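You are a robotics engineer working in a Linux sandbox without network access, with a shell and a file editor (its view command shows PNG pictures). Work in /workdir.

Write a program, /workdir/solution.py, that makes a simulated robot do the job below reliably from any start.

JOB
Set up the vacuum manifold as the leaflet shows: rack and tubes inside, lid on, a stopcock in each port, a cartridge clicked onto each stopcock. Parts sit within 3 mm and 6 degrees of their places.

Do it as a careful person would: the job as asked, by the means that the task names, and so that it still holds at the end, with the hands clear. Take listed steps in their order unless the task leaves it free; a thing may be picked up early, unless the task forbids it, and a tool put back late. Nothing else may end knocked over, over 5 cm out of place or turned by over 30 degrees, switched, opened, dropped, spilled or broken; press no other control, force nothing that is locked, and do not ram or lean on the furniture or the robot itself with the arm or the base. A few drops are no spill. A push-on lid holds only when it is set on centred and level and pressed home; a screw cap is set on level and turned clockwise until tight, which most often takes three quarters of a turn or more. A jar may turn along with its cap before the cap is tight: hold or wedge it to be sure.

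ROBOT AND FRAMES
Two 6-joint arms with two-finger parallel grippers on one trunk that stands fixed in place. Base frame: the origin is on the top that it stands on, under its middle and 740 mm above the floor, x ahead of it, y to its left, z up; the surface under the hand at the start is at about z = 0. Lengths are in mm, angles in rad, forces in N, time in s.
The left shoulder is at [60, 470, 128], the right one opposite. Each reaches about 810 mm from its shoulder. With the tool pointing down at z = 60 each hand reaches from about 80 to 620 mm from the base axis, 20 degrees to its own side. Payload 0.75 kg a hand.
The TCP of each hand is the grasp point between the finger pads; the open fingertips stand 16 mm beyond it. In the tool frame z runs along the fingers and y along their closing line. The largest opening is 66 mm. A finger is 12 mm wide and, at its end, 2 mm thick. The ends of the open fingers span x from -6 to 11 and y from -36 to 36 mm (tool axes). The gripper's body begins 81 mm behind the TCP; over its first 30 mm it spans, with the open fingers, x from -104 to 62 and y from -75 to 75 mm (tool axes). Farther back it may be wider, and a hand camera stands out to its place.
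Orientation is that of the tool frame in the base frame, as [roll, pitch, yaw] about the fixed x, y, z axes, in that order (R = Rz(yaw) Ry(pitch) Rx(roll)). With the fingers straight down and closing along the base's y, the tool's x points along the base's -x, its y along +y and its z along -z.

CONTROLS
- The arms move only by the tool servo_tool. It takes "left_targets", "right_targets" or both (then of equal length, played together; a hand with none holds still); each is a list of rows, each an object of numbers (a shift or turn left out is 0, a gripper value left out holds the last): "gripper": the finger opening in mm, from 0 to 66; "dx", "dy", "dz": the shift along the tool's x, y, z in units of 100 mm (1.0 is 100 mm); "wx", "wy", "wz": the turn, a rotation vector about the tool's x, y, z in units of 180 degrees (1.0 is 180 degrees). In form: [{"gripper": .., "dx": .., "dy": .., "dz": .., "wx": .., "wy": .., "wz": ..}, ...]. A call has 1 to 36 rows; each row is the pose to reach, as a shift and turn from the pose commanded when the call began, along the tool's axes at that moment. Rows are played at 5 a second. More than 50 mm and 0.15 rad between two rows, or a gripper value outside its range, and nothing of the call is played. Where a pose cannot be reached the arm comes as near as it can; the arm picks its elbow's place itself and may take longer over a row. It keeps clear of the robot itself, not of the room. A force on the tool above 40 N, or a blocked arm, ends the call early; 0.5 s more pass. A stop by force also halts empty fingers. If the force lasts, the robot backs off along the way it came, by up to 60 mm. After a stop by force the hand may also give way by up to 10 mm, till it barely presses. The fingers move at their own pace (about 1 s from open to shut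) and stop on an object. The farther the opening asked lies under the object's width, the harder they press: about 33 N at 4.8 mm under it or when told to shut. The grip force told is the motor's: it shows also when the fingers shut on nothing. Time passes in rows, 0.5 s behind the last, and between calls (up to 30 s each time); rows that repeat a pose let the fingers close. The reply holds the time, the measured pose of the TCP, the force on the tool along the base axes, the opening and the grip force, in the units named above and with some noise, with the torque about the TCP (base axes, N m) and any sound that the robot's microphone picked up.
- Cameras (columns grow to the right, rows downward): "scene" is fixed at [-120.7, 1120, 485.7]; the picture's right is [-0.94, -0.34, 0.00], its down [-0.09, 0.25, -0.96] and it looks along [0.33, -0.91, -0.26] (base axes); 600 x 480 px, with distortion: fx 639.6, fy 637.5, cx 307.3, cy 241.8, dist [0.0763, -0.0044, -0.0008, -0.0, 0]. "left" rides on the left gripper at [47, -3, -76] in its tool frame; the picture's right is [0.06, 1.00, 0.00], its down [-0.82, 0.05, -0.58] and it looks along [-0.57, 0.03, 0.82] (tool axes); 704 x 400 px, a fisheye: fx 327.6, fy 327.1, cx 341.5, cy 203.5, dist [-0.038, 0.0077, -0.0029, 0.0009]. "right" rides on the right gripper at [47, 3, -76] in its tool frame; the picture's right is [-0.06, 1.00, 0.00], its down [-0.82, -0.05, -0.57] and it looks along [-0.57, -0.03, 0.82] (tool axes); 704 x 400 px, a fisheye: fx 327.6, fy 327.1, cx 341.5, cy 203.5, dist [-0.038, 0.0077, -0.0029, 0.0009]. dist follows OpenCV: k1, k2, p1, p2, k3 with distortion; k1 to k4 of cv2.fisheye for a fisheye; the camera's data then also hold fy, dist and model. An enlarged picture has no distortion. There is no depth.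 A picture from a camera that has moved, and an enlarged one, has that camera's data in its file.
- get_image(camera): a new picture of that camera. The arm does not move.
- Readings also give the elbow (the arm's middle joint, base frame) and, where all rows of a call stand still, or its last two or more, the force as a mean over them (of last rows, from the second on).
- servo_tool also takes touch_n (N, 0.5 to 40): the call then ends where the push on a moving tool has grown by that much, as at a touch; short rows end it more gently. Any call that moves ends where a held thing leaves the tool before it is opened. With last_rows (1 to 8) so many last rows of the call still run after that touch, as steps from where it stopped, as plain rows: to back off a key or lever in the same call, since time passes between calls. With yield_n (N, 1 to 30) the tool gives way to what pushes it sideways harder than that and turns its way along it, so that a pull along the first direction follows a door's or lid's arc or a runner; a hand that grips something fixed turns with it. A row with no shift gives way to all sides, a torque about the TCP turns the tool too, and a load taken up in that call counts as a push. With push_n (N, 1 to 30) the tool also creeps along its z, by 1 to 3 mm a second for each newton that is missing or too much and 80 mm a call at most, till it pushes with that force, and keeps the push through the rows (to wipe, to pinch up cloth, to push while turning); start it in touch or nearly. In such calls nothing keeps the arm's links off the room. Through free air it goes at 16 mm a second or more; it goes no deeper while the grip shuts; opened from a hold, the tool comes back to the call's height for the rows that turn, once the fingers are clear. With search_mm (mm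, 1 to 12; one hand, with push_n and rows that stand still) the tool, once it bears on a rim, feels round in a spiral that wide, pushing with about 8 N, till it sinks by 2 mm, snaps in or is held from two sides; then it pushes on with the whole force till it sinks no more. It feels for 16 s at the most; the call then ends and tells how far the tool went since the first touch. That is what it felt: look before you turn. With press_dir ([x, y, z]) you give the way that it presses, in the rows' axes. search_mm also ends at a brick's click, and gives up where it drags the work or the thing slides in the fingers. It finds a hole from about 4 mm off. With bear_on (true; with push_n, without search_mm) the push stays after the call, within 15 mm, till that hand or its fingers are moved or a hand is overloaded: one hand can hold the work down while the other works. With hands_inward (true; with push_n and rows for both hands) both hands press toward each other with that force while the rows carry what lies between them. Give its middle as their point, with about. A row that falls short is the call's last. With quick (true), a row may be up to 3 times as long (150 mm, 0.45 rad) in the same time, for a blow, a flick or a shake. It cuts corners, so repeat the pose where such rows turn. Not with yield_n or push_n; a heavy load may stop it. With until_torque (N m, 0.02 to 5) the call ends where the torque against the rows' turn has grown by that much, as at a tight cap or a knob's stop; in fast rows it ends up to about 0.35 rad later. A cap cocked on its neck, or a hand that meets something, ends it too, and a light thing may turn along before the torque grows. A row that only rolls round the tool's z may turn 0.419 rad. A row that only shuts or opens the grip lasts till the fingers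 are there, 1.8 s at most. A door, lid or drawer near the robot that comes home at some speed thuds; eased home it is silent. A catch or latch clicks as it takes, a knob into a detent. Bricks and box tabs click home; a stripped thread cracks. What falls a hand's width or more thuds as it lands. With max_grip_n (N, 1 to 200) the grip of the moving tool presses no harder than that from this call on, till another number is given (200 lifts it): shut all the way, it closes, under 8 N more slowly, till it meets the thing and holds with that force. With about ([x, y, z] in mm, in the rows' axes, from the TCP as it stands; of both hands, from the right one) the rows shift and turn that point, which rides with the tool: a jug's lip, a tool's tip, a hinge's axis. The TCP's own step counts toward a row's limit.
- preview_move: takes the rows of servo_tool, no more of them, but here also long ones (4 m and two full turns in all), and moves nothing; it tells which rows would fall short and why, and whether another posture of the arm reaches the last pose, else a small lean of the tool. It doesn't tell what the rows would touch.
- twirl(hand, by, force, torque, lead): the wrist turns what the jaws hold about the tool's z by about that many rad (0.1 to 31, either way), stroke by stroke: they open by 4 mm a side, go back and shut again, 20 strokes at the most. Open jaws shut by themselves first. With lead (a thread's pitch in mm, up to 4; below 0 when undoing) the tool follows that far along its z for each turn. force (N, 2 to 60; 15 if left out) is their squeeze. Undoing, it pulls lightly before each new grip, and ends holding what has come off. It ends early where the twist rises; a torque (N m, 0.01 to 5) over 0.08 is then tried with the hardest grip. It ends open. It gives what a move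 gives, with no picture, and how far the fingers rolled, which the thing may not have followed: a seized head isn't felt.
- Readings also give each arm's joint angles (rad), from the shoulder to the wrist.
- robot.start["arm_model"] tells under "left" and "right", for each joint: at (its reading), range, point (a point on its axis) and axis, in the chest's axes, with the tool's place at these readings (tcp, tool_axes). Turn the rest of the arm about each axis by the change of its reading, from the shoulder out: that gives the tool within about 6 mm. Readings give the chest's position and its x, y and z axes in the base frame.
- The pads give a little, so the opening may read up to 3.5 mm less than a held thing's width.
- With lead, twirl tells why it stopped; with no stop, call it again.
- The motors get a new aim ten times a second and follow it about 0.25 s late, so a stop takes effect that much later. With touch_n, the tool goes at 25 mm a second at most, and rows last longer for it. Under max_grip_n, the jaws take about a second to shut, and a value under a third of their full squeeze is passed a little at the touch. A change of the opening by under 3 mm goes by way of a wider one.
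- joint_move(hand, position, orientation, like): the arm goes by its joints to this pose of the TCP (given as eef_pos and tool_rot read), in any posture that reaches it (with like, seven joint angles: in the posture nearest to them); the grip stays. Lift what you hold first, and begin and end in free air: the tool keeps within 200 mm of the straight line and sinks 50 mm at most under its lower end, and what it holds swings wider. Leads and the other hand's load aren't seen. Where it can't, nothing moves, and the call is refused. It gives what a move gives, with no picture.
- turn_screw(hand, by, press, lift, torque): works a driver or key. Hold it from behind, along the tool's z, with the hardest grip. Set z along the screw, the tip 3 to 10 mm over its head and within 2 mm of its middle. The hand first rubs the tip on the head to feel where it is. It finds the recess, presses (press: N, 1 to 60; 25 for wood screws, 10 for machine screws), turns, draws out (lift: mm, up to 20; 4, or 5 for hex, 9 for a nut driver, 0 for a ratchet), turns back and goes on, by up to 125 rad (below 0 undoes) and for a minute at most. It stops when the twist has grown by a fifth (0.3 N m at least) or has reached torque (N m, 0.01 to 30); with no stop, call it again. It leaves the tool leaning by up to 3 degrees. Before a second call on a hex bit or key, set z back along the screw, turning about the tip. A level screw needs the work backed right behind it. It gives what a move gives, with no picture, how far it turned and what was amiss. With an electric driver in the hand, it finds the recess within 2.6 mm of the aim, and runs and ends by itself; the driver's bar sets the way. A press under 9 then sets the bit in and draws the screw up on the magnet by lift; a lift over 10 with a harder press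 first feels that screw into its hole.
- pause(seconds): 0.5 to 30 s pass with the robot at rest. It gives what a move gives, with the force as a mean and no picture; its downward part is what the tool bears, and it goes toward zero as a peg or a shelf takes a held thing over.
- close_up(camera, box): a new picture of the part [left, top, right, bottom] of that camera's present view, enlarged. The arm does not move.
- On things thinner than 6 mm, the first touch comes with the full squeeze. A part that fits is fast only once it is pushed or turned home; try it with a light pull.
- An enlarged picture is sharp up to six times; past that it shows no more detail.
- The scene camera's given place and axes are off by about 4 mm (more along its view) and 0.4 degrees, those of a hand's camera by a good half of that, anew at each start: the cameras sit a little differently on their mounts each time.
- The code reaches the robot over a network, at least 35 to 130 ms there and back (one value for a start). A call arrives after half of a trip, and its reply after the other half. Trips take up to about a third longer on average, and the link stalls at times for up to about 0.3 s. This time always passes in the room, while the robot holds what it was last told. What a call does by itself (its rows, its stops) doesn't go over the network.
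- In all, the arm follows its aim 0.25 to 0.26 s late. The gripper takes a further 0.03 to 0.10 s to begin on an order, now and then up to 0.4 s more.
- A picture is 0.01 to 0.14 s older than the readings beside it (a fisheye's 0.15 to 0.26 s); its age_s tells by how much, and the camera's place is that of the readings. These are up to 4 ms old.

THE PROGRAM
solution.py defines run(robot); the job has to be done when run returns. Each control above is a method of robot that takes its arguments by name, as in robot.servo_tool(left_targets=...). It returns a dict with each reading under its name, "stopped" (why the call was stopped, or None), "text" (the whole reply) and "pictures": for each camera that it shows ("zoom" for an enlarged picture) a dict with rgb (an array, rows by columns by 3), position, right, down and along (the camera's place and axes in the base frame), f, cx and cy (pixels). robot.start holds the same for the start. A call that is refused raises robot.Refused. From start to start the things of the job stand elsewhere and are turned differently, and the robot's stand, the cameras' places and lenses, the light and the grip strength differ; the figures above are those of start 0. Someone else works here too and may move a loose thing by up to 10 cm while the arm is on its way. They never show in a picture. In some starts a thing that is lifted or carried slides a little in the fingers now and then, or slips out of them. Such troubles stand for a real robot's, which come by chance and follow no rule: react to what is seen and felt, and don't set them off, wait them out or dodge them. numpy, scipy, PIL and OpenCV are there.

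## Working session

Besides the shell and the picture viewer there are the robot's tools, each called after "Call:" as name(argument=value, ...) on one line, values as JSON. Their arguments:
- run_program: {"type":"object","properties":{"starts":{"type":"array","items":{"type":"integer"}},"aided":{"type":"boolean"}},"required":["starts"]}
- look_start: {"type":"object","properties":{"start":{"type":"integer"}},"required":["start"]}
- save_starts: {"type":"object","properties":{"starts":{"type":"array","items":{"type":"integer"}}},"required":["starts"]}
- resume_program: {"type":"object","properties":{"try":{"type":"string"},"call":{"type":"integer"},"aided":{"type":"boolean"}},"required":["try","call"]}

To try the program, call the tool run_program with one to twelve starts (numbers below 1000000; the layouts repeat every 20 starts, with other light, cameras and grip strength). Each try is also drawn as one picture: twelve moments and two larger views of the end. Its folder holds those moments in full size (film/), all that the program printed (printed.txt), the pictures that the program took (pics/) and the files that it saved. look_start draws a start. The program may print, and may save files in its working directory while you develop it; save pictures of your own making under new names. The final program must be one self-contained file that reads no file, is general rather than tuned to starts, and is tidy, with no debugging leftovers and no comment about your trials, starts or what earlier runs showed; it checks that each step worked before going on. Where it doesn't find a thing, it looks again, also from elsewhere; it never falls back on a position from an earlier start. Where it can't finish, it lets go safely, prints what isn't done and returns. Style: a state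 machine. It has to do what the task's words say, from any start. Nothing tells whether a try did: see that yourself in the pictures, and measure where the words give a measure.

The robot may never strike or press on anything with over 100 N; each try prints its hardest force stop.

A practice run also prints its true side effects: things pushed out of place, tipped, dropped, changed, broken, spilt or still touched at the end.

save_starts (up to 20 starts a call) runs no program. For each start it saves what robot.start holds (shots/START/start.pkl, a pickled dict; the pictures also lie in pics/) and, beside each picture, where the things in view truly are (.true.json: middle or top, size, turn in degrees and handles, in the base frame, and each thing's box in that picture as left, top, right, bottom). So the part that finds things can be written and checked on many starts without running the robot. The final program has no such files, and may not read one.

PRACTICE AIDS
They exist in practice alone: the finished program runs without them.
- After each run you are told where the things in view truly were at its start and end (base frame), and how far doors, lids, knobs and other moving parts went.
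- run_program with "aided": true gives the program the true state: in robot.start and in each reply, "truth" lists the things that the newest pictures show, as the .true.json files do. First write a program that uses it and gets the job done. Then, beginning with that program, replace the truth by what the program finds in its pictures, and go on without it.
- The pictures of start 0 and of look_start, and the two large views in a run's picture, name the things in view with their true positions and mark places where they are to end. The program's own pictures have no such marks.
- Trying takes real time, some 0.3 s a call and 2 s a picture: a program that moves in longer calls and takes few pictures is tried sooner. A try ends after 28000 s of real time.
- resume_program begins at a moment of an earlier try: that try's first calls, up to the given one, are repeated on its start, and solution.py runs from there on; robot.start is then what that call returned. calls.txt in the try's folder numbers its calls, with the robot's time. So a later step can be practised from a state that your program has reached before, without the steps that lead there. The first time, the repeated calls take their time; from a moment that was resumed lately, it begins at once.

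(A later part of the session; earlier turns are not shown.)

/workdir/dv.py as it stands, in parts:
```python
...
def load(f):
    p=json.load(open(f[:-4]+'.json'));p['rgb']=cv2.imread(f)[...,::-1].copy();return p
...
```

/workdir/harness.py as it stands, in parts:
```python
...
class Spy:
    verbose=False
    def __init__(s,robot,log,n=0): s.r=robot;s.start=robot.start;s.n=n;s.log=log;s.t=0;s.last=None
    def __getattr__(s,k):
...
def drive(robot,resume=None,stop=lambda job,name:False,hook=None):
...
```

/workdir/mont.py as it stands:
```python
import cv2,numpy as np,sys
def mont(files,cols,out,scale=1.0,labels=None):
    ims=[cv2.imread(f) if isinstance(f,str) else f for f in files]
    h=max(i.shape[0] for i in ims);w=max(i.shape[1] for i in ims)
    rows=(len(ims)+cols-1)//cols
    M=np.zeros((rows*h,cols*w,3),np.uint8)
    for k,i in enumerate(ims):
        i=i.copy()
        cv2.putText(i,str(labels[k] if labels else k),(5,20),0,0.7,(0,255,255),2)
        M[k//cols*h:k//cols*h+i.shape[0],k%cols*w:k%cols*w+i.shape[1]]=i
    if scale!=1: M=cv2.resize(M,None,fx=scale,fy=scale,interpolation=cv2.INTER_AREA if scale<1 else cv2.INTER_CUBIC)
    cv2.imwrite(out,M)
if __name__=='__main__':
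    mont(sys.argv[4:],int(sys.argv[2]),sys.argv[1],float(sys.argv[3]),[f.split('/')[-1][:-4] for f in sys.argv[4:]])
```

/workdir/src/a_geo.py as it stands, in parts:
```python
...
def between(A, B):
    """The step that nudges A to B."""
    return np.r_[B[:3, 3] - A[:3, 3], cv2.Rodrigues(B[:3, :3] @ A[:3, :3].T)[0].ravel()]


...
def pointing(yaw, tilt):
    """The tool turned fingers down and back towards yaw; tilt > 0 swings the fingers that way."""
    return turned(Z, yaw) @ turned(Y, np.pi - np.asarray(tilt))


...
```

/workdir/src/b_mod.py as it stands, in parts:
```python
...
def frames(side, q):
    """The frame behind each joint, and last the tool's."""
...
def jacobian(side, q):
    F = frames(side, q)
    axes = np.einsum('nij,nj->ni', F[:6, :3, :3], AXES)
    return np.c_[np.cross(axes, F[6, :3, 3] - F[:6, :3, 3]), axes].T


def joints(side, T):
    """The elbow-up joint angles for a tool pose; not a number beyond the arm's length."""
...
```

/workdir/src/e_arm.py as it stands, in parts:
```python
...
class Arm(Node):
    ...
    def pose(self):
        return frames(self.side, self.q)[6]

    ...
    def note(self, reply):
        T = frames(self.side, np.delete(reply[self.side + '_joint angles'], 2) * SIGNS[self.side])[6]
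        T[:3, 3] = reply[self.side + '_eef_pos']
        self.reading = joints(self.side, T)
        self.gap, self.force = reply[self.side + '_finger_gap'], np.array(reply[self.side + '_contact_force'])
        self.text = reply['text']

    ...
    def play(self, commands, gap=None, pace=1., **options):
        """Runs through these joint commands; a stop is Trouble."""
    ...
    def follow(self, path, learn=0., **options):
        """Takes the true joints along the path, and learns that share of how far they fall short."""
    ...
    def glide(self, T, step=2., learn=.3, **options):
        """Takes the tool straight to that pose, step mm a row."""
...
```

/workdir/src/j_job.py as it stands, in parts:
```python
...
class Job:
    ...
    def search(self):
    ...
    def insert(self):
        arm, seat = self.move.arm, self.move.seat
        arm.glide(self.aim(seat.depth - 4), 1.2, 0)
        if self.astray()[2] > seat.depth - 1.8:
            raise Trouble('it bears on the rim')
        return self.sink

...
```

```bash
cd /workdir; cat runs/023_start80/log.txt | cut -c1-400; cat > m1.py <<'E'
from dv import *
D=pickle.load(open('runs/023_start80/D.pkl','rb'))
f=lambda v,w=6:' '.join(f'{x:{w}.1f}' for x in v)
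r0=D[0]['r'];c0=D[0]['c']
for i,d in enumerate(D):
    if d['tag']=='press0' and D[i-1]['tag']=='ramp': r0=d['r'];c0=d['c']
    tau=np.r_[d['f'],d['t']*1000]@jacobian('right',d['r'])/1000
    if d['tag']!='ramp' or i%2==0: print(d['tag'].ljust(7),f((d['c']-c0)[:1 if d['tag']=='ramp' else 6]*1e3),'|',f((d['r']-r0)*1e3),'|',f(d['f'],5),'|',f(tau,5),'|',f(between(frames('right',r0)[6],frames('right',d['r'])[6])[:3],5))
print(sag('right',D[0]['r'])*1e3,D[0]['r'])
E
python m1.py
```

```text
[ 0.38  0.37 10.92  0.    0.   -0.01]
[-0.77  0.6   5.04  0.    0.01 -0.  ]
e [0.   2.25 1.54 7.98 1.39 0.  ] q [ 1.31  0.74  0.7  -0.42  1.43 -2.26]
time_s: 739.1
left_eef_pos: [304.3, 465.1, 330.5]
left_tool_rot: [-3.124, 0.033, 3.068]
left_contact_force: [1.0, 0.8, -0.1]
left_mean force: [-0.18, -0.1, 0.11]
left_ft_torque: [-0.01, -0.03, -0.02]
left_finger_gap: 21.5
left_grip_force: 0.2
left_joint angles: [0.003, -0.344, 0.0, 1.576, 0.021, 1.878, -0.065]
left_elbow: [15.6, 472.2, 432.1]
right_eef_pos: [302.4, 84.9, 185.6]
right_tool_rot: [3.035, -0.564, 0.463]
right_contact_force: [1.0, 6.5, -0.7]
right_mean force: [1.55, 5.49, -1.03]
right_ft_torque: [-0.02, 0.15, -0.01]
right_finger_gap: 10.9
right_grip_force: 33.4
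right_joint angles: [1.314, 0.749, 0.0, 0.67, -0.496, 1.431, -2.264]
right_elbow: [120.4, -230.5, 305.9]
right joints allow a turn about the tool's z of: [5.236, -0.698]
chest position: [0.0, -0.0, 128.1]
chest axes: [[1.0, 0.0, 0.0], [0.0, 1.0, 0.0], [0.0, 0.0, 1.0]]
ramp       0.0 |    0.0    0.0    0.0    0.0    0.0    0.0 |   0.9   1.7  -0.4 |  -0.1   0.4   0.0  -0.0  -0.3   0.0 |   0.0   0.0   0.0
ramp       3.2 |    0.3    3.6  -11.4    2.9   11.8    1.5 |  -1.3  -6.0  -2.8 |  -0.7   1.1   1.3  -0.0   1.3   0.0 |  -1.0  -0.8   0.8
ramp       6.4 |    0.0    3.8    5.8    9.9    7.0    5.3 |  -0.1  -2.8  -0.9 |  -0.6   0.3   0.5  -0.1   0.6   0.0 |  -2.1  -0.7  -5.3
ramp       9.6 |    0.4    1.8   13.0   14.7    8.3   11.0 |  -2.7  -6.1  -1.2 |   0.1   0.2   0.9   0.1   1.3   0.0 |  -3.4  -1.2  -6.9
ramp      12.8 |    5.7    8.4   18.7   14.5    8.8    9.8 |  -0.6  -5.0  -0.8 |  -0.8   0.1   0.7  -0.2   1.0   0.0 |  -6.3  -0.1 -12.7
ramp      16.0 |    8.4    5.9   48.7   17.3   -7.6   19.8 |   1.8   5.5   1.0 |   0.2  -0.2  -0.8  -0.1  -1.1  -0.0 |  -8.1   1.0 -20.5
ramp      19.2 |   11.0    9.3   43.0   23.1    0.8   19.4 |   0.0   0.2  -0.8 |   0.0   0.5   0.2   0.0   0.0   0.0 | -10.8   1.1 -21.4
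ramp      22.4 |   16.6   21.4   25.2   21.3   12.8   19.2 |   1.4   2.9   1.0 |  -0.2  -0.3  -0.6  -0.2  -0.6  -0.0 | -13.7   2.3 -23.2
ramp      25.6 |   19.3   30.6   22.0   24.5   21.8   23.6 |   1.8   3.4   1.2 |  -0.3  -0.5  -0.7  -0.2  -0.7  -0.0 | -16.0   2.2 -28.2
ramp      22.4 |   19.9   43.2    6.4   23.9   32.8   18.1 |   0.4  -2.1  -2.4 |  -0.7   1.3   0.9   0.0   0.4   0.1 | -16.3   2.3 -31.0
ramp      19.2 |   19.3   30.1   29.2   23.3    5.4   14.9 |   2.0   6.4   1.2 |   0.3  -0.3  -1.0  -0.0  -1.3  -0.0 | -15.1   4.5 -29.5
ramp      16.0 |   19.0   23.6    5.7   23.5   23.8    8.4 |  -1.0  -4.9  -1.8 |  -0.5   0.7   1.0   0.0   1.0   0.0 | -15.5   2.7 -18.8
ramp      12.8 |   17.7   28.2   12.4   17.6    7.5    4.4 |   1.9   7.0   1.8 |   0.5  -0.5  -1.2   0.0  -1.4  -0.0 | -13.0   4.8 -22.5
ramp       9.6 |   16.5   23.9   14.0   12.5    2.7    6.4 |   1.7   6.5   1.6 |   0.5  -0.5  -1.1   0.1  -1.3  -0.0 | -11.3   4.7 -19.9
ramp       6.4 |   12.8    8.7   28.8   12.1   -9.6    5.0 |   1.1   6.6   1.6 |   0.8  -0.4  -1.0   0.2  -1.3  -0.0 |  -9.1   3.9 -15.1
ramp       3.2 |    9.0   11.0    0.9    7.5    4.1   -2.9 |   0.0   3.2   0.8 |   0.7  -0.2  -0.5   0.2  -0.6  -0.0 |  -6.3   2.6  -7.6
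ramp       0.0 |    6.8   11.5    3.9    3.0   -4.5    1.6 |   2.3   4.7   0.6 |  -0.2   0.0  -0.6  -0.1  -1.0  -0.0 |  -3.9   3.2  -8.1
ramp      -3.2 |    2.0   17.1  -41.5    1.8   14.9  -14.6 |   0.3   3.3   1.3 |   0.6  -0.4  -0.6   0.1  -0.6  -0.1 |  -1.1   2.1   2.6
ramp      -6.4 |    0.0   11.7   -9.3   -2.2   -4.1  -10.0 |  -0.1   0.6  -1.4 |   0.2   0.8   0.4   0.2  -0.1   0.0 |   1.0   2.2  -3.5
ramp      -9.6 |   -3.6    8.6  -42.6   -5.0   12.3  -16.9 |  -0.7  -1.9  -0.8 |  -0.0   0.3   0.4   0.0   0.4  -0.0 |   3.1   0.1   8.7
ramp     -12.8 |   -6.9   12.2  -48.7   -7.1    8.2  -24.5 |  -0.5  -0.9  -0.4 |   0.0   0.1   0.2   0.0   0.2   0.1 |   5.7   0.6   9.0
ramp     -16.0 |   -7.9   -3.2  -18.6  -13.4  -14.7  -18.3 |   1.9   5.7   1.6 |   0.3  -0.3  -0.8   0.0  -1.1  -0.0 |   7.7   0.8  10.0
ramp     -19.2 |  -10.5    5.8  -53.8  -18.0   -3.5  -27.1 |   1.5   5.2   0.2 |   0.4   0.5  -0.3   0.2  -1.0   0.0 |  10.1   0.7  16.1
ramp     -22.4 |  -15.8   -0.1  -81.1  -18.8    9.9  -35.8 |  -1.0  -4.0  -0.9 |  -0.4   0.0   0.5  -0.0   0.8   0.0 |  12.6  -2.3  27.9
ramp     -25.6 |  -18.7   -7.7  -36.6  -20.4  -22.0  -34.8 |   1.6   6.2   2.1 |   0.7  -0.5  -1.0   0.1  -1.3  -0.0 |  15.4  -0.4  19.8
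ramp     -22.4 |  -18.6   -4.1  -60.7  -22.7    0.7  -30.1 |  -1.2  -3.0  -1.9 |  -0.0   0.7   0.7   0.1   0.6   0.0 |  14.9  -3.0  24.4
ramp     -19.2 |  -18.5   -9.3  -17.2  -15.7  -18.9  -25.8 |   0.9   0.6  -1.0 |  -0.4   0.7   0.3  -0.1  -0.1  -0.0 |  14.0  -1.8  13.6
ramp     -16.0 |  -18.5  -11.8  -29.1  -15.6   -8.0  -21.9 |  -1.3  -4.1  -1.4 |  -0.3   0.4   0.7  -0.0   0.9  -0.0 |  13.5  -3.3  18.4
ramp     -12.8 |  -17.9  -15.6  -23.2  -10.7   -3.5  -16.3 |  -1.2  -4.8  -1.9 |  -0.5   0.6   0.9  -0.0   1.1  -0.0 |  11.9  -4.3  18.0
ramp      -9.6 |  -17.4  -25.4   38.3   -8.2  -39.2   -6.3 |   1.2   5.1   1.9 |   0.6  -0.6  -1.0   0.0  -1.1  -0.0 |  11.8  -2.4   5.2
ramp      -6.4 |  -13.8   -7.2  -21.6   -6.7    2.7   -6.7 |  -1.1  -3.2  -1.0 |  -0.2   0.3   0.6  -0.0   0.8   0.0 |   8.8  -3.4  11.8
ramp      -3.2 |  -10.3   -8.2   13.3    0.1  -15.3   -4.6 |  -0.1   0.1  -0.2 |   0.1   0.1   0.0  -0.0  -0.1   0.0 |   6.1  -1.2   1.3
ramp       0.0 |   -7.0   -6.8   20.4    3.2  -13.2   -4.3 |  -0.1   0.0  -0.2 |   0.0   0.1   0.0  -0.0  -0.0   0.0 |   3.5  -1.0  -2.2
press0     0.0    0.0    0.0    0.0    0.0    0.0 |    0.0    0.0    0.0    0.0    0.0    0.0 |  -0.1  -0.9  -0.9 |  -0.2   0.4   0.4   0.1   0.2   0.1 |   0.0   0.0   0.0
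press2     0.0    4.5    3.1   16.0    2.8    0.0 |   -2.5   -2.7   10.3   11.2   -6.9    0.7 |   1.0  -3.4  -3.4 |  -1.3   1.7   1.4  -0.1   0.6   0.1 |  -0.7  -0.1  -2.5
press4     0.0    9.0    6.1   31.9    5.5    0.0 |   -7.6   -4.4   13.1   26.1   -8.9    0.4 |   2.8   2.5   1.4 |  -1.0  -0.8  -1.0  -0.5  -0.7   0.0 |  -0.5  -0.5  -3.5
press6     0.0   13.5    9.2   47.9    8.3    0.0 |   -9.2    1.6    6.6   32.8   -2.9    0.4 |   1.6  -0.4  -0.1 |  -0.9  -0.1  -0.1  -0.5  -0.2  -0.0 |  -0.7  -0.5  -5.6
press8     0.0   18.0   12.3   63.8   11.1    0.0 |  -13.6    0.4    9.8   49.1   -5.4   -0.1 |   4.5   2.8   1.8 |  -1.8  -1.0  -1.3  -0.9  -0.9  -0.1 |  -1.1  -0.6  -7.1
press10    0.0   22.5   15.4   79.8   13.9    0.0 |  -16.0    1.3   12.4   56.1   -7.8    0.4 |   4.7   3.4   8.6 |  -1.9  -5.0  -3.7  -1.4  -1.3   0.0 |  -1.0  -0.6  -8.9
press13    0.0   29.2   20.0  103.7   18.0    0.0 |  -21.0    1.5    8.3   72.0   -4.8    0.7 |   3.8   0.9   9.7 |  -1.9  -5.9  -3.8  -1.4  -1.0   0.0 |  -1.0  -0.8  -8.8
press16    0.0   35.9   24.6  127.7   22.2    0.0 |  -27.2    2.3    1.9   93.0    0.8    0.3 |   7.0   8.4  15.2 |  -2.0  -8.7  -6.7  -1.9  -2.7   0.0 |  -1.3  -1.1  -8.7
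press19    0.0   42.7   29.2  151.6   26.3    0.0 |  -30.8    5.8   -8.1  108.0    9.2    0.2 |   6.9   0.8  15.0 |  -3.6  -9.0  -5.8  -2.3  -1.4  -0.0 |  -1.9  -1.1  -8.7
press22    0.0   49.4   33.8  175.5   30.5    0.0 |  -35.9   -1.2    6.9  127.9    0.4    0.6 |   9.0   9.1  19.3 |  -2.9 -11.1  -8.4  -2.4  -3.2  -0.0 |  -2.9  -1.7 -10.4
press25    0.0   56.1   38.4  199.5   34.6    0.0 |  -40.5    2.3    1.8  147.2    4.7   -1.0 |   7.9   2.7  21.4 |  -3.7 -12.7  -8.3  -2.7  -2.2  -0.0 |  -3.8  -1.5 -12.0
press19    0.0   42.7   29.2  151.6   26.3    0.0 |  -35.7    4.4    0.5  133.0    6.0   -0.6 |   5.5   3.3  14.8 |  -2.3  -8.7  -5.9  -1.6  -1.7  -0.0 |  -3.9  -1.3 -12.1
press13    0.0   29.2   20.0  103.7   18.0    0.0 |  -22.2    7.9    1.7   92.9    7.5    0.7 |   1.9   1.1   9.0 |  -0.8  -5.3  -3.4  -0.8  -0.8  -0.0 |  -4.3  -1.0 -12.3
press8     0.0   18.0   12.3   63.8   11.1    0.0 |  -12.2    5.4   13.4   60.9    0.3    0.8 |   2.3   4.5   7.0 |  -0.2  -3.9  -3.1  -0.6  -1.2  -0.1 |  -4.3  -1.0 -12.4
press4     0.0    9.0    6.1   31.9    5.5    0.0 |   -3.4    9.1    6.1   37.1    8.6   -0.3 |  -0.1  -4.2  -2.3 |  -0.9   1.2   1.4   0.0   0.9   0.0 |  -5.0  -0.8 -10.8
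press0     0.0    0.0    0.0    0.0    0.0    0.0 |    1.4    7.6    9.2   16.1    5.1    0.2 |  -2.1  -3.6  -2.6 |   0.4   1.5   1.5   0.6   1.0   0.0 |  -4.0  -0.7  -9.2
pull0      1.8   13.8  -11.7   15.0   16.0   -2.5 |    2.0    8.8    4.7   18.0   10.4   -0.2 |  -0.4  -4.1  -2.6 |  -0.7   1.4   1.5   0.1   0.9   0.0 |  -4.7  -0.8  -8.8
pull2      1.8    9.3  -14.8   -0.9   13.2   -2.5 |    1.9    8.6   -7.0    7.0   17.5   -1.4 |  -0.5  -5.0  -3.7 |  -0.9   2.0   1.9   0.2   1.2   0.1 |  -2.6  -1.2  -4.1
pull4      1.8    4.8  -17.8  -16.9   10.4   -2.5 |    2.8    5.4   -5.3   -9.0   11.0   -0.5 |  -1.2  -6.4  -3.9 |  -0.7   2.0   2.2   0.3   1.4  -0.0 |  -0.2  -1.0  -1.2
pull6      1.8    0.3  -20.9  -32.8    7.6   -2.5 |    2.7    7.3   -9.8  -23.9    8.3   -1.7 |  -0.2  -1.9  -2.5 |  -0.4   1.5   1.2   0.2   0.6   0.0 |   2.7  -0.7   0.6
pull8      1.8   -4.2  -24.0  -48.8    4.9   -2.5 |    3.0    9.1  -21.2  -42.3    9.6   -2.7 |   0.8   1.6  -1.5 |  -0.1   1.0   0.3   0.2  -0.2   0.0 |   6.0  -0.4   5.0
pull10     1.8   -8.7  -27.1  -64.8    2.1   -2.5 |    2.6    5.2  -19.1  -54.5   -0.1   -2.7 |   1.2   5.8  -1.0 |   0.7   1.0  -0.3   0.3  -1.0  -0.0 |   8.5   0.2   8.2
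pull13     1.8  -15.4  -31.7  -88.7   -2.1   -2.5 |    2.8    8.6  -30.4  -77.0    0.8   -6.7 |   1.0   6.5  -0.7 |   1.0   0.9  -0.5   0.4  -1.2   0.0 |  12.5   0.3  12.1
[  0.   -23.97  -9.84  -2.32  -0.96  -0.  ] [ 1.31  0.83  0.39 -0.41  1.64 -2.35]
```

```bash
cd /workdir; cat > m1.py <<'E'
from dv import *
import re
D=pickle.load(open('runs/023_start80/D.pkl','rb'))
f=lambda v,w=6:' '.join(f'{x:{w}.1f}' for x in v)
c0=D[0]['c']
for i,d in enumerate(D[:40]):
    ja=np.delete(d['ja'],2);print(re.search('time_s: (\S+)',d['text'])[1],f((ja-d['c'])*1e3),'|',f((d['r']-ja)*1e3),'|',f(d['f'],5),'|',f(between(frames('right',d['c'])[6],frames('right',d['r'])[6])[:3],5))
E
python m1.py 2>/dev/null; sed -n 244,252p runs/023_start80/calls.txt
```

```text
644.2   -0.5   23.5    6.8    0.6    3.1    0.9 |    1.0   -4.4    7.3   -0.2   -2.3    2.0 |   0.9   1.7  -0.4 |  -0.2   0.8 -16.1
645.0   -2.1   19.9   31.2   -1.0  -14.5    6.3 |    0.7    0.7   -4.3   -0.3    3.5   -0.8 |   1.8   5.8   1.7 |   1.6   1.5 -20.5
645.8   -3.7   23.3   -5.4    0.4    9.9   -0.3 |    1.3   -3.9    4.8   -0.3   -0.4    1.5 |  -1.3  -6.0  -2.8 |   1.3  -0.5 -11.9
646.7   -5.3   18.7   26.0    0.8  -10.7   -0.9 |    1.6    1.3   -5.6   -0.5    4.6   -0.3 |   1.2   4.6   1.4 |   2.4   0.5 -18.3
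647.6   -6.9   17.1   14.4    4.2   -0.3    1.5 |    1.0   -0.6   -0.9   -0.3    1.8    0.3 |  -0.1  -2.8  -0.9 |   2.7  -0.9 -14.6
648.5   -8.5   13.5   41.8    2.6  -20.9    4.9 |    1.7   -1.0    0.6   -0.5    1.1    1.3 |   1.3   4.1   1.8 |   3.9   0.1 -20.5
649.5   -8.1   21.9   -4.8    5.0   10.5    0.3 |   -0.6  -10.6   22.3    0.5  -11.0    4.0 |  -2.7  -6.1  -1.2 |   3.8  -1.8 -12.9
650.7   -7.7   24.3    7.6    3.4   -3.1   -1.3 |    0.7   -7.3   12.2   -0.1   -4.2    2.5 |   0.8   4.1   1.4 |   3.7  -0.1 -16.5
651.5   -6.3   22.7    4.0    1.8    4.3   -2.9 |   -0.3   -8.0   15.9    0.3   -7.5    2.8 |  -0.6  -5.0  -0.8 |   3.4  -1.1 -15.3
652.6   -5.9   21.1   18.4    2.2   -4.3   -4.5 |   -0.2   -1.7   -0.5   -0.0    2.0   -1.0 |  -0.6  -3.8  -1.3 |   3.1  -0.7 -17.4
653.4   -7.5   15.5   33.8    1.6  -16.9    3.9 |    0.4   -6.5   13.0    0.1   -5.9    2.8 |   1.8   5.5   1.0 |   4.1  -0.4 -19.7
654.3   -9.1   15.9   32.2    6.0  -12.5    2.3 |    1.0    0.1   -2.7   -0.3    2.8   -0.1 |   0.4  -1.4  -0.6 |   3.7  -0.8 -19.1
655.1   -8.7   12.3   30.6    4.4  -14.1    0.7 |    1.0   -3.2    7.2   -0.1   -3.4    2.4 |   0.0   0.2  -0.8 |   3.9  -0.6 -17.3
656.0   -5.3   22.7   -2.0    0.8    6.3   -0.9 |    0.4   -4.0    6.9    0.0   -2.6    1.5 |   1.0   1.4   1.6 |   2.6  -0.8 -12.9
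656.8   -4.9   20.1   13.4   -0.8   -7.3   -0.5 |   -0.4   -2.0    3.5    0.1   -1.5    0.2 |   1.4   2.9   1.0 |   3.5   0.3 -15.8
657.7   -6.5   37.5  -33.2    0.6   26.1   -4.1 |   -0.4   -5.0    8.5    0.2   -3.4    1.0 |  -0.9  -5.5  -1.4 |   3.5  -1.4 -12.3
658.5   -6.1   33.9  -10.8   -1.0    7.5   -3.7 |    0.3   -9.8   21.3    0.3  -10.5    4.6 |   1.8   3.4   1.2 |   3.7  -0.1 -17.4
659.5   -4.5   33.5   15.8    0.6   -4.9   -2.1 |    0.4   -5.0    9.1    0.0   -3.6    1.9 |   1.8   6.9   2.2 |   2.5   0.4 -24.6
660.3   -2.9   37.1    5.4    2.2    6.7   -0.5 |    0.9    2.7   -7.3   -0.4    4.6   -0.9 |   0.4  -2.1  -2.4 |   0.9   0.3 -23.6
661.1   -1.3   38.7    0.0    3.8   12.3    1.1 |    0.5    0.2   -2.1   -0.2    1.9   -0.2 |  -0.7  -0.6  -1.7 |  -0.3   0.1 -23.2
662.0    0.3   33.3   16.6    4.4   -9.1   -3.3 |    0.3   -3.3    7.5    0.1   -3.8    1.9 |   2.0   6.4   1.2 |  -0.4   2.8 -25.4
662.8    1.9   29.9   24.2    6.0   -9.5   -1.7 |   -0.1   -2.4    5.1    0.1   -2.6    1.0 |   0.6   4.3   0.7 |  -1.6   2.5 -25.8
663.8    3.5   34.5  -13.2    7.6   17.1   -8.1 |   -0.0   -7.8   17.0    0.3   -8.5    3.4 |  -1.0  -4.9  -1.8 |  -3.3   1.3 -18.0
664.8    5.1   38.1   -0.6    7.2    5.7   -8.5 |   -1.0   -9.6   20.0    0.6  -10.0    3.1 |  -0.3  -1.1  -1.0 |  -3.3   2.7 -23.6
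665.6    6.7   37.7    9.0    4.8   -2.7   -4.9 |   -1.3   -3.3    4.7    0.3   -1.8   -0.6 |   1.9   7.0   1.8 |  -3.3   3.8 -25.1
666.5    6.3   39.3    7.6    5.4    3.9   -3.3 |    1.0   -2.6    4.9   -0.2   -1.8    1.8 |  -0.9  -0.9  -1.9 |  -4.6   3.3 -26.4
667.3    7.9   37.9    9.2    3.0   -1.5   -1.7 |   -0.5   -4.5    9.3    0.2   -4.6    1.4 |   1.7   6.5   1.6 |  -4.1   4.1 -25.9
668.1    7.5   39.5   -0.2    4.6   11.1   -0.1 |   -0.2   -6.4   13.7    0.3   -6.7    2.6 |  -1.9  -1.8  -1.2 |  -4.7   2.7 -24.6
669.0    6.1   25.1   29.4    6.2  -12.3   -0.5 |    0.8   -3.7    7.1   -0.1   -2.8    2.0 |   1.1   6.6   1.6 |  -4.3   3.7 -24.4
669.8    5.7   28.7    9.0    7.8    5.3   -3.9 |    0.0   -3.6    7.8    0.1   -3.9    1.7 |  -1.9  -3.1  -0.7 |  -4.4   2.4 -21.1
670.8    7.3   30.3    8.6    4.4    1.9   -2.3 |   -1.0   -3.4    3.2    0.3   -0.1   -0.9 |   0.0   3.2   0.8 |  -4.0   2.9 -20.3
671.7    6.9   33.9  -12.8    4.0   17.5   -4.7 |    0.9   -0.8    0.6   -0.3    0.6    0.7 |  -1.0  -3.9  -1.3 |  -4.9   2.4 -16.9
672.5    6.5   31.5   14.8    3.6   -1.9    2.9 |    0.8   -0.9    3.2   -0.2   -1.8    1.6 |   2.3   4.7   0.6 |  -4.1   4.0 -24.2
673.5    5.1   35.1    1.4    5.2    4.7    2.5 |    0.7    0.6   -3.3   -0.3    2.7   -0.4 |   1.8   4.8   0.1 |  -3.6   3.6 -21.4
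674.5    4.7   38.7  -20.0    5.8   15.3   -7.9 |    1.0    0.7   -4.2   -0.4    3.6   -0.6 |   0.3   3.3   1.3 |  -3.7   3.4 -16.9
675.4    6.3   35.3   11.6    3.4   -3.1   -1.3 |    0.2   -2.1    2.5   -0.1   -0.3    0.4 |   2.1   6.8   1.4 |  -3.4   4.5 -24.5
676.2    5.9   34.9   18.2    5.0   -1.5    0.3 |    1.0    2.3   -7.0   -0.4    4.7   -1.0 |  -0.1   0.6  -1.4 |  -4.0   4.1 -26.5
677.3    7.5   34.5   14.8    3.6   -0.9   -2.1 |   -0.6   -1.9    1.3    0.2    0.3   -0.7 |   0.2  -0.5  -0.9 |  -3.9   4.1 -25.1
678.2    6.1   38.1  -16.6    5.2   19.7   -3.5 |    0.4   -0.8   -2.3   -0.2    3.1   -0.9 |  -0.7  -1.9  -0.8 |  -4.4   2.6 -17.7
679.0    5.7   34.7   14.0    6.8   -4.7   -1.9 |   -0.6   -8.8   17.2    0.3   -7.9    2.9 |   1.9   7.0   1.3 |  -3.2   4.7 -25.7
244 643.3 s servo_tool
245 644.2 s servo_tool
246 645.0 s servo_tool
247 645.8 s servo_tool
248 646.7 s servo_tool
249 647.6 s servo_tool
250 648.5 s servo_tool
251 649.5 s servo_tool
252 650.7 s servo_tool
```

```bash
cd /workdir; cat > solution.py <<'E'
import sys; sys.path.insert(0,'/workdir')
from harness import *
def hook(job,spy,log):
    a=job.move.arm;D=[]
    def rec(tag):
        r=spy.last;D.append(dict(tag=tag,c=a.command,r=a.reading,f=a.force,t=r['time_s'],ja=np.delete(r['right_joint angles'],2),p=r['right_eef_pos']));pickle.dump(D,open('D.pkl','wb'))
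    a.glide(pose(70*Z)@a.pose,6)
    for n,(tilt,yaw,q3) in enumerate([(30,0,1.3),(30,0,1.),(30,0,.8),(30,0,.6),(30,0,.45),(0,0,1.),(0,0,.7),(0,0,.5),(30,60,1.),(30,60,.7),(60,0,1.),(60,0,.7)]):
        rs=np.arange(300,800.);T=pose(np.array(SHOULDERS['right'])*(1,1,0)+np.c_[rs*np.cos(1.2),rs*np.sin(1.2),0*rs+(235 if tilt else 215)])@pointing(1.2+yaw*DEG,tilt*DEG)
        Q=joints('right',T);k=np.nanargmin(np.abs(Q[:,2]-q3));log(f'{n} r {rs[k]} {Q[k]}')
        a.follow([Q[k]]);a.glide(pose(-12*Z)@T[k],2)
        rec(n)
        for i in range(7): a.note(spy.pause(seconds=.5));rec(n)
        for i in range(4): a.play([a.command]);rec(n)
        a.note(spy.pause(seconds=6));rec(n)
        for i in range(4): a.note(spy.pause(seconds=.5));rec(n)
    return job.finish
def run(robot):
    drive(robot,'/workdir/runs/022_start80/st/c0224.pkl',lambda j,n:True,hook)
E
cat > m1.py <<'E'
from dv import *
D=pickle.load(open(sys.argv[1]+'/D.pkl','rb'))
f=lambda v,w=5:' '.join(f'{x:{w}.1f}' for x in v)
for n in sorted({d['tag'] for d in D}):
    E=[d for d in D if d['tag']==n];ja=np.array([d['ja'] for d in E]);p=np.array([d['p'] for d in E]);F=np.array([d['f'] for d in E])
    print(n,ja.mean(0));print('  q3',f((ja[:,2]-ja[:,2].mean())*1e3));print('  z ',f(p[:,2]-p[:,2].mean()));print('  fy',f(F[:,1]))
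E
```

```text
(no output)
```

Call:
resume_program(try="022_start80", call=224)

```text
start 80: the program ran to its end; ended at 922 s after 217 calls; force stops 0; side effects: none; picture: runs/024_start80/film.png
truly, at the start (base frame, mm): vacuum tank middle [281.0, 13.0, 61.0], turned -87.0 degrees; collection rack middle [174.0, 279.0, 52.0], turned -93.0 degrees; collection tube middle [292.0, 335.0, 49.0], turned -93.0 degrees; collection tube middle [289.0, 273.0, 49.0], turned -93.0 degrees; collection tube middle [286.0, 211.0, 49.0], turned -93.0 degrees; collection tube middle [377.0, 330.0, 49.0], turned -93.0 degrees; collection tube middle [374.0, 268.0, 49.0], turned -93.0 degrees; collection tube middle [371.0, 207.0, 49.0], turned -93.0 degrees; manifold lid middle [195.0, -280.0, 24.0], turned -90.0 degrees; stopcock middle [430.0, 72.0, 19.0], turned -172.0 degrees; stopcock middle [405.0, -465.0, 19.0], turned -166.0 degrees; stopcock middle [454.0, -10.0, 19.0], turned 162.0 degrees; stopcock middle [568.0, -374.0, 19.0], turned -7.0 degrees; stopcock middle [191.0, -94.0, 19.0], turned 79.0 degrees; stopcock middle [445.0, -149.0, 19.0], turned -94.0 degrees; extraction cartridge middle [49.0, -107.0, 9.0], turned -32.0 degrees
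truly, at the end (base frame, mm): vacuum tank middle [281.0, 13.0, 61.0], turned -87.0 degrees; collection rack middle [291.0, 13.0, 63.0], turned -87.0 degrees; collection tube middle [292.0, -8.0, 64.0], turned -177.0 degrees; collection tube middle [294.0, -39.0, 64.0], turned -7.0 degrees; collection tube middle [296.0, -68.0, 64.0], turned 3.0 degrees; collection tube middle [286.0, 95.0, 64.0], turned -177.0 degrees; collection tube middle [288.0, 66.0, 64.0], turned 160.0 degrees; collection tube middle [290.0, 36.0, 64.0], turned -177.0 degrees; manifold lid middle [292.0, 13.0, 134.0], turned 93.0 degrees; stopcock middle [430.0, 72.0, 19.0], turned -172.0 degrees; stopcock middle [405.0, -465.0, 19.0], turned -166.0 degrees; stopcock middle [454.0, -10.0, 19.0], turned 162.0 degrees; stopcock middle [568.0, -374.0, 19.0], turned -7.0 degrees; stopcock middle [191.0, -94.0, 19.0], turned 79.0 degrees; stopcock middle [445.0, -149.0, 19.0], turned -94.0 degrees; extraction cartridge middle [49.0, -107.0, 9.0], turned -32.0 degrees
calls 441 pics 0 cpu 3 {'rack': 1, 'tube': 6, 'lid': 1, 'stopcock': 0, 'cartridge': 0}
```

```bash
cd /workdir; cat runs/024_start80/log.txt; python m1.py runs/024_start80
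```

```text
0 r 534.0 [ 1.2   0.26  1.3  -0.    1.06  0.  ]
1 r 582.0 [ 1.2   0.45  1.   -0.    1.17  0.  ]
2 r 606.0 [ 1.2   0.57  0.8  -0.    1.25  0.  ]
3 r 623.0 [ 1.2   0.68  0.61 -0.    1.33  0.  ]
4 r 632.0 [ 1.2   0.77  0.45 -0.    1.41  0.  ]
5 r 478.0 [ 1.2   0.43  1.    0.    1.7  -0.  ]
6 r 512.0 [1.2  0.61 0.7  0.   1.83 0.  ]
7 r 526.0 [ 1.2   0.72  0.5   0.    1.92 -0.  ]
8 r 525.0 [ 1.02  0.45  1.    0.49  1.51 -1.21]
9 r 558.0 [ 1.03  0.62  0.71  0.49  1.61 -1.15]
10 r 691.0 [ 1.2  0.6  1.  -0.   0.5  0. ]
11 r 722.0 [ 1.2   0.76  0.7  -0.    0.63  0.  ]
0 [ 1.19  0.25  1.33  0.    1.07 -0.09]
  q3   0.6   0.6   0.6   0.6   0.6   0.6   0.6   0.6   0.6   0.6   0.6   0.6  -1.4  -1.4  -1.4  -1.4  -1.4
  z   -0.3  -0.3  -0.2  -0.1  -0.1  -0.0  -0.0   0.1   0.1   0.1   0.2   0.2   0.1   0.2   0.2   0.2   0.2
  fy  -1.5  -0.7  -0.4  -0.1  -0.6   0.0   0.2   0.2  -1.3   0.4   0.4   0.4  -0.6  -0.2   0.3   0.6  -0.1
1 [ 1.19  0.44  1.04  0.01  1.17 -0.09]
  q3  -2.4  -2.4  -0.4  -0.4  -0.4  -0.4  -0.4  -0.4  -0.4  -0.4  -0.4  -0.4   1.6   1.6   1.6   1.6   1.6
  z    0.1   0.0   0.0   0.0  -0.1  -0.1  -0.1  -0.1  -0.1  -0.1  -0.1  -0.1  -0.1   0.0   0.0   0.0   0.0
  fy   2.9   1.7   1.8   1.0   1.5   0.4   0.9   1.1   1.3   1.3   1.5   0.8   2.2   1.1   1.0   0.0   1.0
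2 [ 1.19  0.56  0.85  0.    1.24 -0.09]
  q3   5.0   3.0   3.0   1.0   1.0   1.0   1.0  -1.0  -1.0  -1.0  -1.0  -1.0  -2.0  -2.0  -2.0  -2.0  -2.0
  z   -1.2  -1.8  -1.5  -1.2  -0.9  -0.6  -0.4  -0.2  -0.1   0.0   0.2   0.3   1.2   1.4   1.5   1.6   1.7
  fy   2.6  -2.2  -1.1  -0.8  -1.4  -0.5  -1.3  -1.6  -0.3  -1.1  -1.1  -0.6  -0.3   0.5  -0.5  -0.5  -0.6
3 [ 1.19  0.65  0.68  0.    1.32 -0.09]
  q3  -1.8  -1.8   0.2   0.2   0.2   0.2   0.2   0.2   0.2   0.2   0.2   0.2   0.2   0.2   0.2   0.2   0.2
  z   -0.6  -0.6  -0.5  -0.4  -0.4  -0.3  -0.2  -0.2  -0.1  -0.1   0.0   0.0   0.4   0.5   0.5   0.6   0.6
  fy   2.1   2.6   2.1   1.7   2.9   2.4   1.3   1.2   2.1   2.0   2.1   1.4   1.4   0.7   1.3   0.8   0.2
4 [ 1.19  0.72  0.55  0.01  1.38 -0.09]
  q3   3.1   3.1   3.1   3.1   1.1   1.1   1.1   1.1   1.1   1.1   1.1  -0.9  -2.9  -3.9  -3.9  -3.9  -3.9
  z   -1.2  -1.0  -0.8  -0.8  -0.7  -0.5  -0.4  -0.3  -0.1   0.0   0.0   0.1   0.9   1.0   1.1   1.1   1.2
  fy  -3.0  -2.8  -1.6  -1.4  -0.8  -2.1  -1.6  -0.7  -1.2  -1.4  -0.6  -0.8  -1.9  -1.9  -1.4  -1.1  -1.6
5 [ 1.19  0.43  1.05  0.01  1.7  -0.09]
  q3   3.8   3.8   3.8   1.8   1.8   1.8  -0.2  -0.2  -0.2  -0.2  -0.2  -1.2  -1.2  -3.2  -3.2  -3.2  -3.2
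  z   -2.2  -1.8  -1.4  -1.1  -1.2  -0.9  -0.5  -0.3  -0.1   0.0   0.1   0.3   1.5   1.6   1.8   1.9   2.0
  fy  -1.2  -1.1   0.3   0.8  -0.5  -0.2  -0.7   0.7   1.5   0.6  -0.1   0.8   0.6   0.8   0.1   0.1   0.8
6 [ 1.19  0.59  0.76  0.01  1.83 -0.09]
  q3   4.2   0.2   0.2   0.2   0.2   0.2   0.2   0.2   0.2   0.2  -0.8  -0.8  -0.8  -0.8  -0.8  -0.8  -0.8
  z   -1.0  -0.3  -0.2  -0.2  -0.1  -0.1   0.0   0.0   0.0   0.1   0.1   0.1   0.2   0.2   0.2   0.2   0.2
  fy  -4.1  -1.8  -1.2  -2.1  -1.5  -0.9  -1.8  -1.2  -1.4  -0.8  -0.5  -1.2  -1.6  -1.5   0.0  -0.6  -1.3
7 [ 1.19  0.68  0.6   0.01  1.89 -0.09]
  q3   5.5   3.5   3.5   1.5   1.5   1.5   0.5   0.5   0.5   0.5   0.5  -1.5  -3.5  -3.5  -3.5  -3.5  -3.5
  z   -0.7  -0.4  -0.3  -0.2  -0.2  -0.1  -0.1   0.0   0.0   0.0   0.1   0.1   0.2   0.2   0.2   0.2   0.2
  fy  -5.3  -5.7  -3.9  -4.1  -4.9  -4.7  -3.7  -3.2  -3.5  -3.2  -3.7  -3.1  -2.3  -1.9  -2.4  -1.6  -1.5
8 [ 1.01  0.44  1.04  0.5   1.5  -1.32]
  q3  -3.4  -3.4  -1.4  -1.4  -1.4  -1.4   0.6   0.6   0.6   0.6   0.6   0.6   1.6   1.6   1.6   1.6   1.6
  z   -0.4  -0.4  -0.3  -0.3  -0.3  -0.2  -0.2  -0.1  -0.1  -0.1   0.0  -0.1   0.3   0.4   0.4   0.6   0.7
  fy   4.0   2.6   3.7   2.7   2.9   1.9   2.1   1.8   2.2   3.2   2.1   2.6   2.3   2.2   1.0   1.3   2.2
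9 [ 1.02  0.6   0.77  0.49  1.61 -1.26]
  q3   3.9   3.9   3.9   1.9   1.9   0.9   0.9   0.9   0.9  -1.1  -1.1  -1.1  -3.1  -3.1  -3.1  -3.1  -3.1
  z   -1.3  -1.1  -0.9  -0.6  -0.4  -0.2  -0.1   0.0   0.1   0.2   0.3   0.4   0.6   0.6   0.7   0.7   0.8
  fy  -4.4  -2.1  -2.5  -3.5  -2.4  -2.6  -3.1  -1.5  -2.2  -1.8  -1.6  -2.0  -0.2  -0.4  -0.6  -1.2  -1.4
10 [ 1.19  0.59  1.03  0.01  0.5  -0.09]
  q3   0.8   0.8   0.8  -0.2  -0.2  -0.2  -0.2  -0.2  -0.2  -0.2  -0.2  -0.2  -0.2  -0.2  -0.2  -0.2  -0.2
  z   -1.5  -1.0  -0.8  -0.6  -0.4  -0.3  -0.3  -0.1   0.0   0.1   0.1   0.2   0.7   0.8   0.9   0.9   1.0
  fy  -1.3  -1.1   1.1  -0.1  -0.1  -0.1   0.4   0.1   0.1  -0.2   0.0   0.2   0.0   0.3   0.6   0.1   0.7
11 [ 1.19  0.75  0.75  0.01  0.62 -0.09]
  q3   2.1   2.1   2.1   2.1   0.1   0.1   0.1   0.1   0.1   0.1   0.1   0.1  -1.9  -1.9  -1.9  -1.9  -1.9
  z   -1.1  -1.4  -1.2  -0.9  -0.7  -0.5  -0.3  -0.2  -0.0   0.1   0.2   0.3   1.0   1.1   1.2   1.3   1.4
  fy  -0.9  -0.9  -0.3  -0.9  -1.2  -0.5  -1.3  -0.7   0.1  -0.5  -0.6  -1.1  -0.3   0.4  -0.2  -0.2  -1.3
```

```bash
cd /workdir; cat > solution.py <<'E'
import sys; sys.path.insert(0,'/workdir')
from harness import *
def hook(job,spy,log):
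    a=job.move.arm;D=[]
    def rec(tag):
        r=spy.last;D.append(dict(tag=tag,c=a.command,r=a.reading,f=a.force,t=r['time_s'],ja=np.delete(r['right_joint angles'],2),p=r['right_eef_pos']));pickle.dump(D,open('D.pkl','wb'))
    def watch(n):
        rec(n)
        for i in range(7): a.note(spy.pause(seconds=.5));rec(n)
        for i in range(4): a.play([a.command]);rec(n)
        a.note(spy.pause(seconds=4));rec(n)
        for i in range(3): a.note(spy.pause(seconds=.5));rec(n)
    watch(0)
    a.glide(pose(15*Z)@a.pose,3);watch(1)
    a.glide(pose(20*Z)@a.pose,3);watch(2)
    for n,(tilt,yaw,q3) in enumerate([(30,0,1.3),(30,0,1.),(30,0,.7),(30,0,.45),(0,0,.7),(30,60,.7),(30,120,.7),(30,-60,.7)],3):
        rs=np.arange(300,800.);T=pose(np.array(SHOULDERS['right'])*(1,1,0)+np.c_[rs*np.cos(1.2),rs*np.sin(1.2),0*rs+235])@pointing(1.2+yaw*DEG,tilt*DEG)
        Q=joints('right',T);k=np.nanargmin(np.abs(Q[:,2]-q3));log(f'{n} r {rs[k]} {Q[k]}')
        a.follow([Q[k]]);a.glide(pose(-12*Z)@T[k],2);watch(n)
    return job.finish
def run(robot):
    drive(robot,'/workdir/runs/022_start80/st/c0243.pkl',lambda j,n:True,hook)
E
```

```text
(no output)
```

Call:
resume_program(try="022_start80", call=243)

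```text
start 80: the program crashed; ended at 640 s after 0 calls; force stops 0; side effects: spe cock1 is still touched; picture: runs/025_start80/film.png
truly, at the start (base frame, mm): vacuum tank middle [281.0, 13.0, 61.0], turned -87.0 degrees; collection rack middle [174.0, 279.0, 52.0], turned -93.0 degrees; collection tube middle [292.0, 335.0, 49.0], turned -93.0 degrees; collection tube middle [289.0, 273.0, 49.0], turned -93.0 degrees; collection tube middle [286.0, 211.0, 49.0], turned -93.0 degrees; collection tube middle [377.0, 330.0, 49.0], turned -93.0 degrees; collection tube middle [374.0, 268.0, 49.0], turned -93.0 degrees; collection tube middle [371.0, 207.0, 49.0], turned -93.0 degrees; manifold lid middle [195.0, -280.0, 24.0], turned -90.0 degrees; stopcock middle [430.0, 72.0, 19.0], turned -172.0 degrees; stopcock middle [405.0, -465.0, 19.0], turned -166.0 degrees; stopcock middle [454.0, -10.0, 19.0], turned 162.0 degrees; stopcock middle [568.0, -374.0, 19.0], turned -7.0 degrees; stopcock middle [191.0, -94.0, 19.0], turned 79.0 degrees; stopcock middle [445.0, -149.0, 19.0], turned -94.0 degrees; extraction cartridge middle [49.0, -107.0, 9.0], turned -32.0 degrees
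truly, at the end (base frame, mm): vacuum tank middle [281.0, 13.0, 61.0], turned -87.0 degrees; collection rack middle [291.0, 13.0, 63.0], turned -87.0 degrees; collection tube middle [286.0, 95.0, 64.0], turned -177.0 degrees; manifold lid middle [292.0, 13.0, 134.0], turned 93.0 degrees; stopcock middle [430.0, 72.0, 19.0], turned -172.0 degrees; stopcock middle [281.0, 94.0, 162.0], turned -88.0 degrees; stopcock middle [454.0, -10.0, 19.0], turned 162.0 degrees; stopcock middle [568.0, -374.0, 19.0], turned -7.0 degrees; stopcock middle [191.0, -94.0, 19.0], turned 79.0 degrees; stopcock middle [445.0, -149.0, 19.0], turned -94.0 degrees; extraction cartridge middle [49.0, -107.0, 9.0], turned -32.0 degrees; extraction cartridge middle [331.0, -424.0, 8.0], turned -105.0 degrees; extraction cartridge middle [517.0, -293.0, 9.0], turned -155.0 degrees; extraction cartridge middle [56.0, -223.0, 9.0], turned 165.0 degrees; extraction cartridge middle [422.0, -67.0, 9.0], turned -84.0 degrees; collection tube tray middle [269.0, 274.0, 18.0], turned -93.0 degrees
Traceback (most recent call last):
  File "solution.py", line 22, in run
    drive(robot,'/workdir/runs/022_start80/st/c0243.pkl',lambda j,n:True,hook)
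    ~~~~~^^^^^^^^^^^^^^^^^^^^^^^^^^^^^^^^^^^^^^^^^^^^^^^^^^^^^^^^^^^^^^^^^^^^^
  File "/workdir/harness.py", line 41, in drive
    if hook: state=hook(job,spy,log) or state
                   ~~~~^^^^^^^^^^^^^
  File "solution.py", line 13, in hook
    watch(0)
    ~~~~~^^^
  File "solution.py", line 8, in watch
    rec(n)
    ~~~^^^
  File "solution.py", line 6, in rec
    r=spy.last;D.append(dict(tag=tag,c=a.command,r=a.reading,f=a.force,t=r['time_s'],ja=np.delete(r['right_joint angles'],2),p=r['right_eef_pos']));pickle.dump(D,open('D.pkl','wb'))
                                                                         ~^^^^^^^^^^
TypeError: 'NoneType' object is not subscriptable
```

```bash
cd /workdir; cat runs/025_start80/log.txt; python m1.py runs/025_start80
```

```text
Traceback (most recent call last):
  File "/workdir/m1.py", line 2, in <module>
    D=pickle.load(open(sys.argv[1]+'/D.pkl','rb'))
                  ~~~~^^^^^^^^^^^^^^^^^^^^^^^^^^^
FileNotFoundError: [Errno 2] No such file or directory: 'runs/025_start80/D.pkl'
```

```bash
cd /workdir; sed -i 's/s.last=None$/s.last=robot.start/' harness.py; grep -n "s.last=robot" harness.py | wc -l
```

```text
1
```

Call:
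resume_program(try="022_start80", call=243)

```text
start 80: the program ran to its end; ended at 904 s after 183 calls; force stops 0; side effects: spe cock1 is still touched; picture: runs/026_start80/film.png
truly, at the start (base frame, mm): vacuum tank middle [281.0, 13.0, 61.0], turned -87.0 degrees; collection rack middle [174.0, 279.0, 52.0], turned -93.0 degrees; collection tube middle [292.0, 335.0, 49.0], turned -93.0 degrees; collection tube middle [289.0, 273.0, 49.0], turned -93.0 degrees; collection tube middle [286.0, 211.0, 49.0], turned -93.0 degrees; collection tube middle [377.0, 330.0, 49.0], turned -93.0 degrees; collection tube middle [374.0, 268.0, 49.0], turned -93.0 degrees; collection tube middle [371.0, 207.0, 49.0], turned -93.0 degrees; manifold lid middle [195.0, -280.0, 24.0], turned -90.0 degrees; stopcock middle [430.0, 72.0, 19.0], turned -172.0 degrees; stopcock middle [405.0, -465.0, 19.0], turned -166.0 degrees; stopcock middle [454.0, -10.0, 19.0], turned 162.0 degrees; stopcock middle [568.0, -374.0, 19.0], turned -7.0 degrees; stopcock middle [191.0, -94.0, 19.0], turned 79.0 degrees; stopcock middle [445.0, -149.0, 19.0], turned -94.0 degrees; extraction cartridge middle [49.0, -107.0, 9.0], turned -32.0 degrees
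truly, at the end (base frame, mm): vacuum tank middle [281.0, 13.0, 61.0], turned -87.0 degrees; collection rack middle [291.0, 13.0, 63.0], turned -87.0 degrees; collection tube middle [292.0, -8.0, 64.0], turned -177.0 degrees; collection tube middle [294.0, -39.0, 64.0], turned -7.0 degrees; collection tube middle [296.0, -68.0, 64.0], turned 3.0 degrees; collection tube middle [286.0, 95.0, 64.0], turned -177.0 degrees; collection tube middle [288.0, 66.0, 64.0], turned 160.0 degrees; collection tube middle [290.0, 36.0, 64.0], turned -177.0 degrees; manifold lid middle [292.0, 13.0, 134.0], turned 93.0 degrees; stopcock middle [430.0, 72.0, 19.0], turned -172.0 degrees; stopcock middle [269.0, 48.0, 219.0], turned 88.0 degrees; stopcock middle [454.0, -10.0, 19.0], turned 162.0 degrees; stopcock middle [568.0, -374.0, 19.0], turned -7.0 degrees; stopcock middle [191.0, -94.0, 19.0], turned 79.0 degrees; stopcock middle [445.0, -149.0, 19.0], turned -94.0 degrees; extraction cartridge middle [49.0, -107.0, 9.0], turned -32.0 degrees
calls 426 pics 0 cpu 3 {'rack': 1, 'tube': 6, 'lid': 1, 'stopcock': 0, 'cartridge': 0}
```

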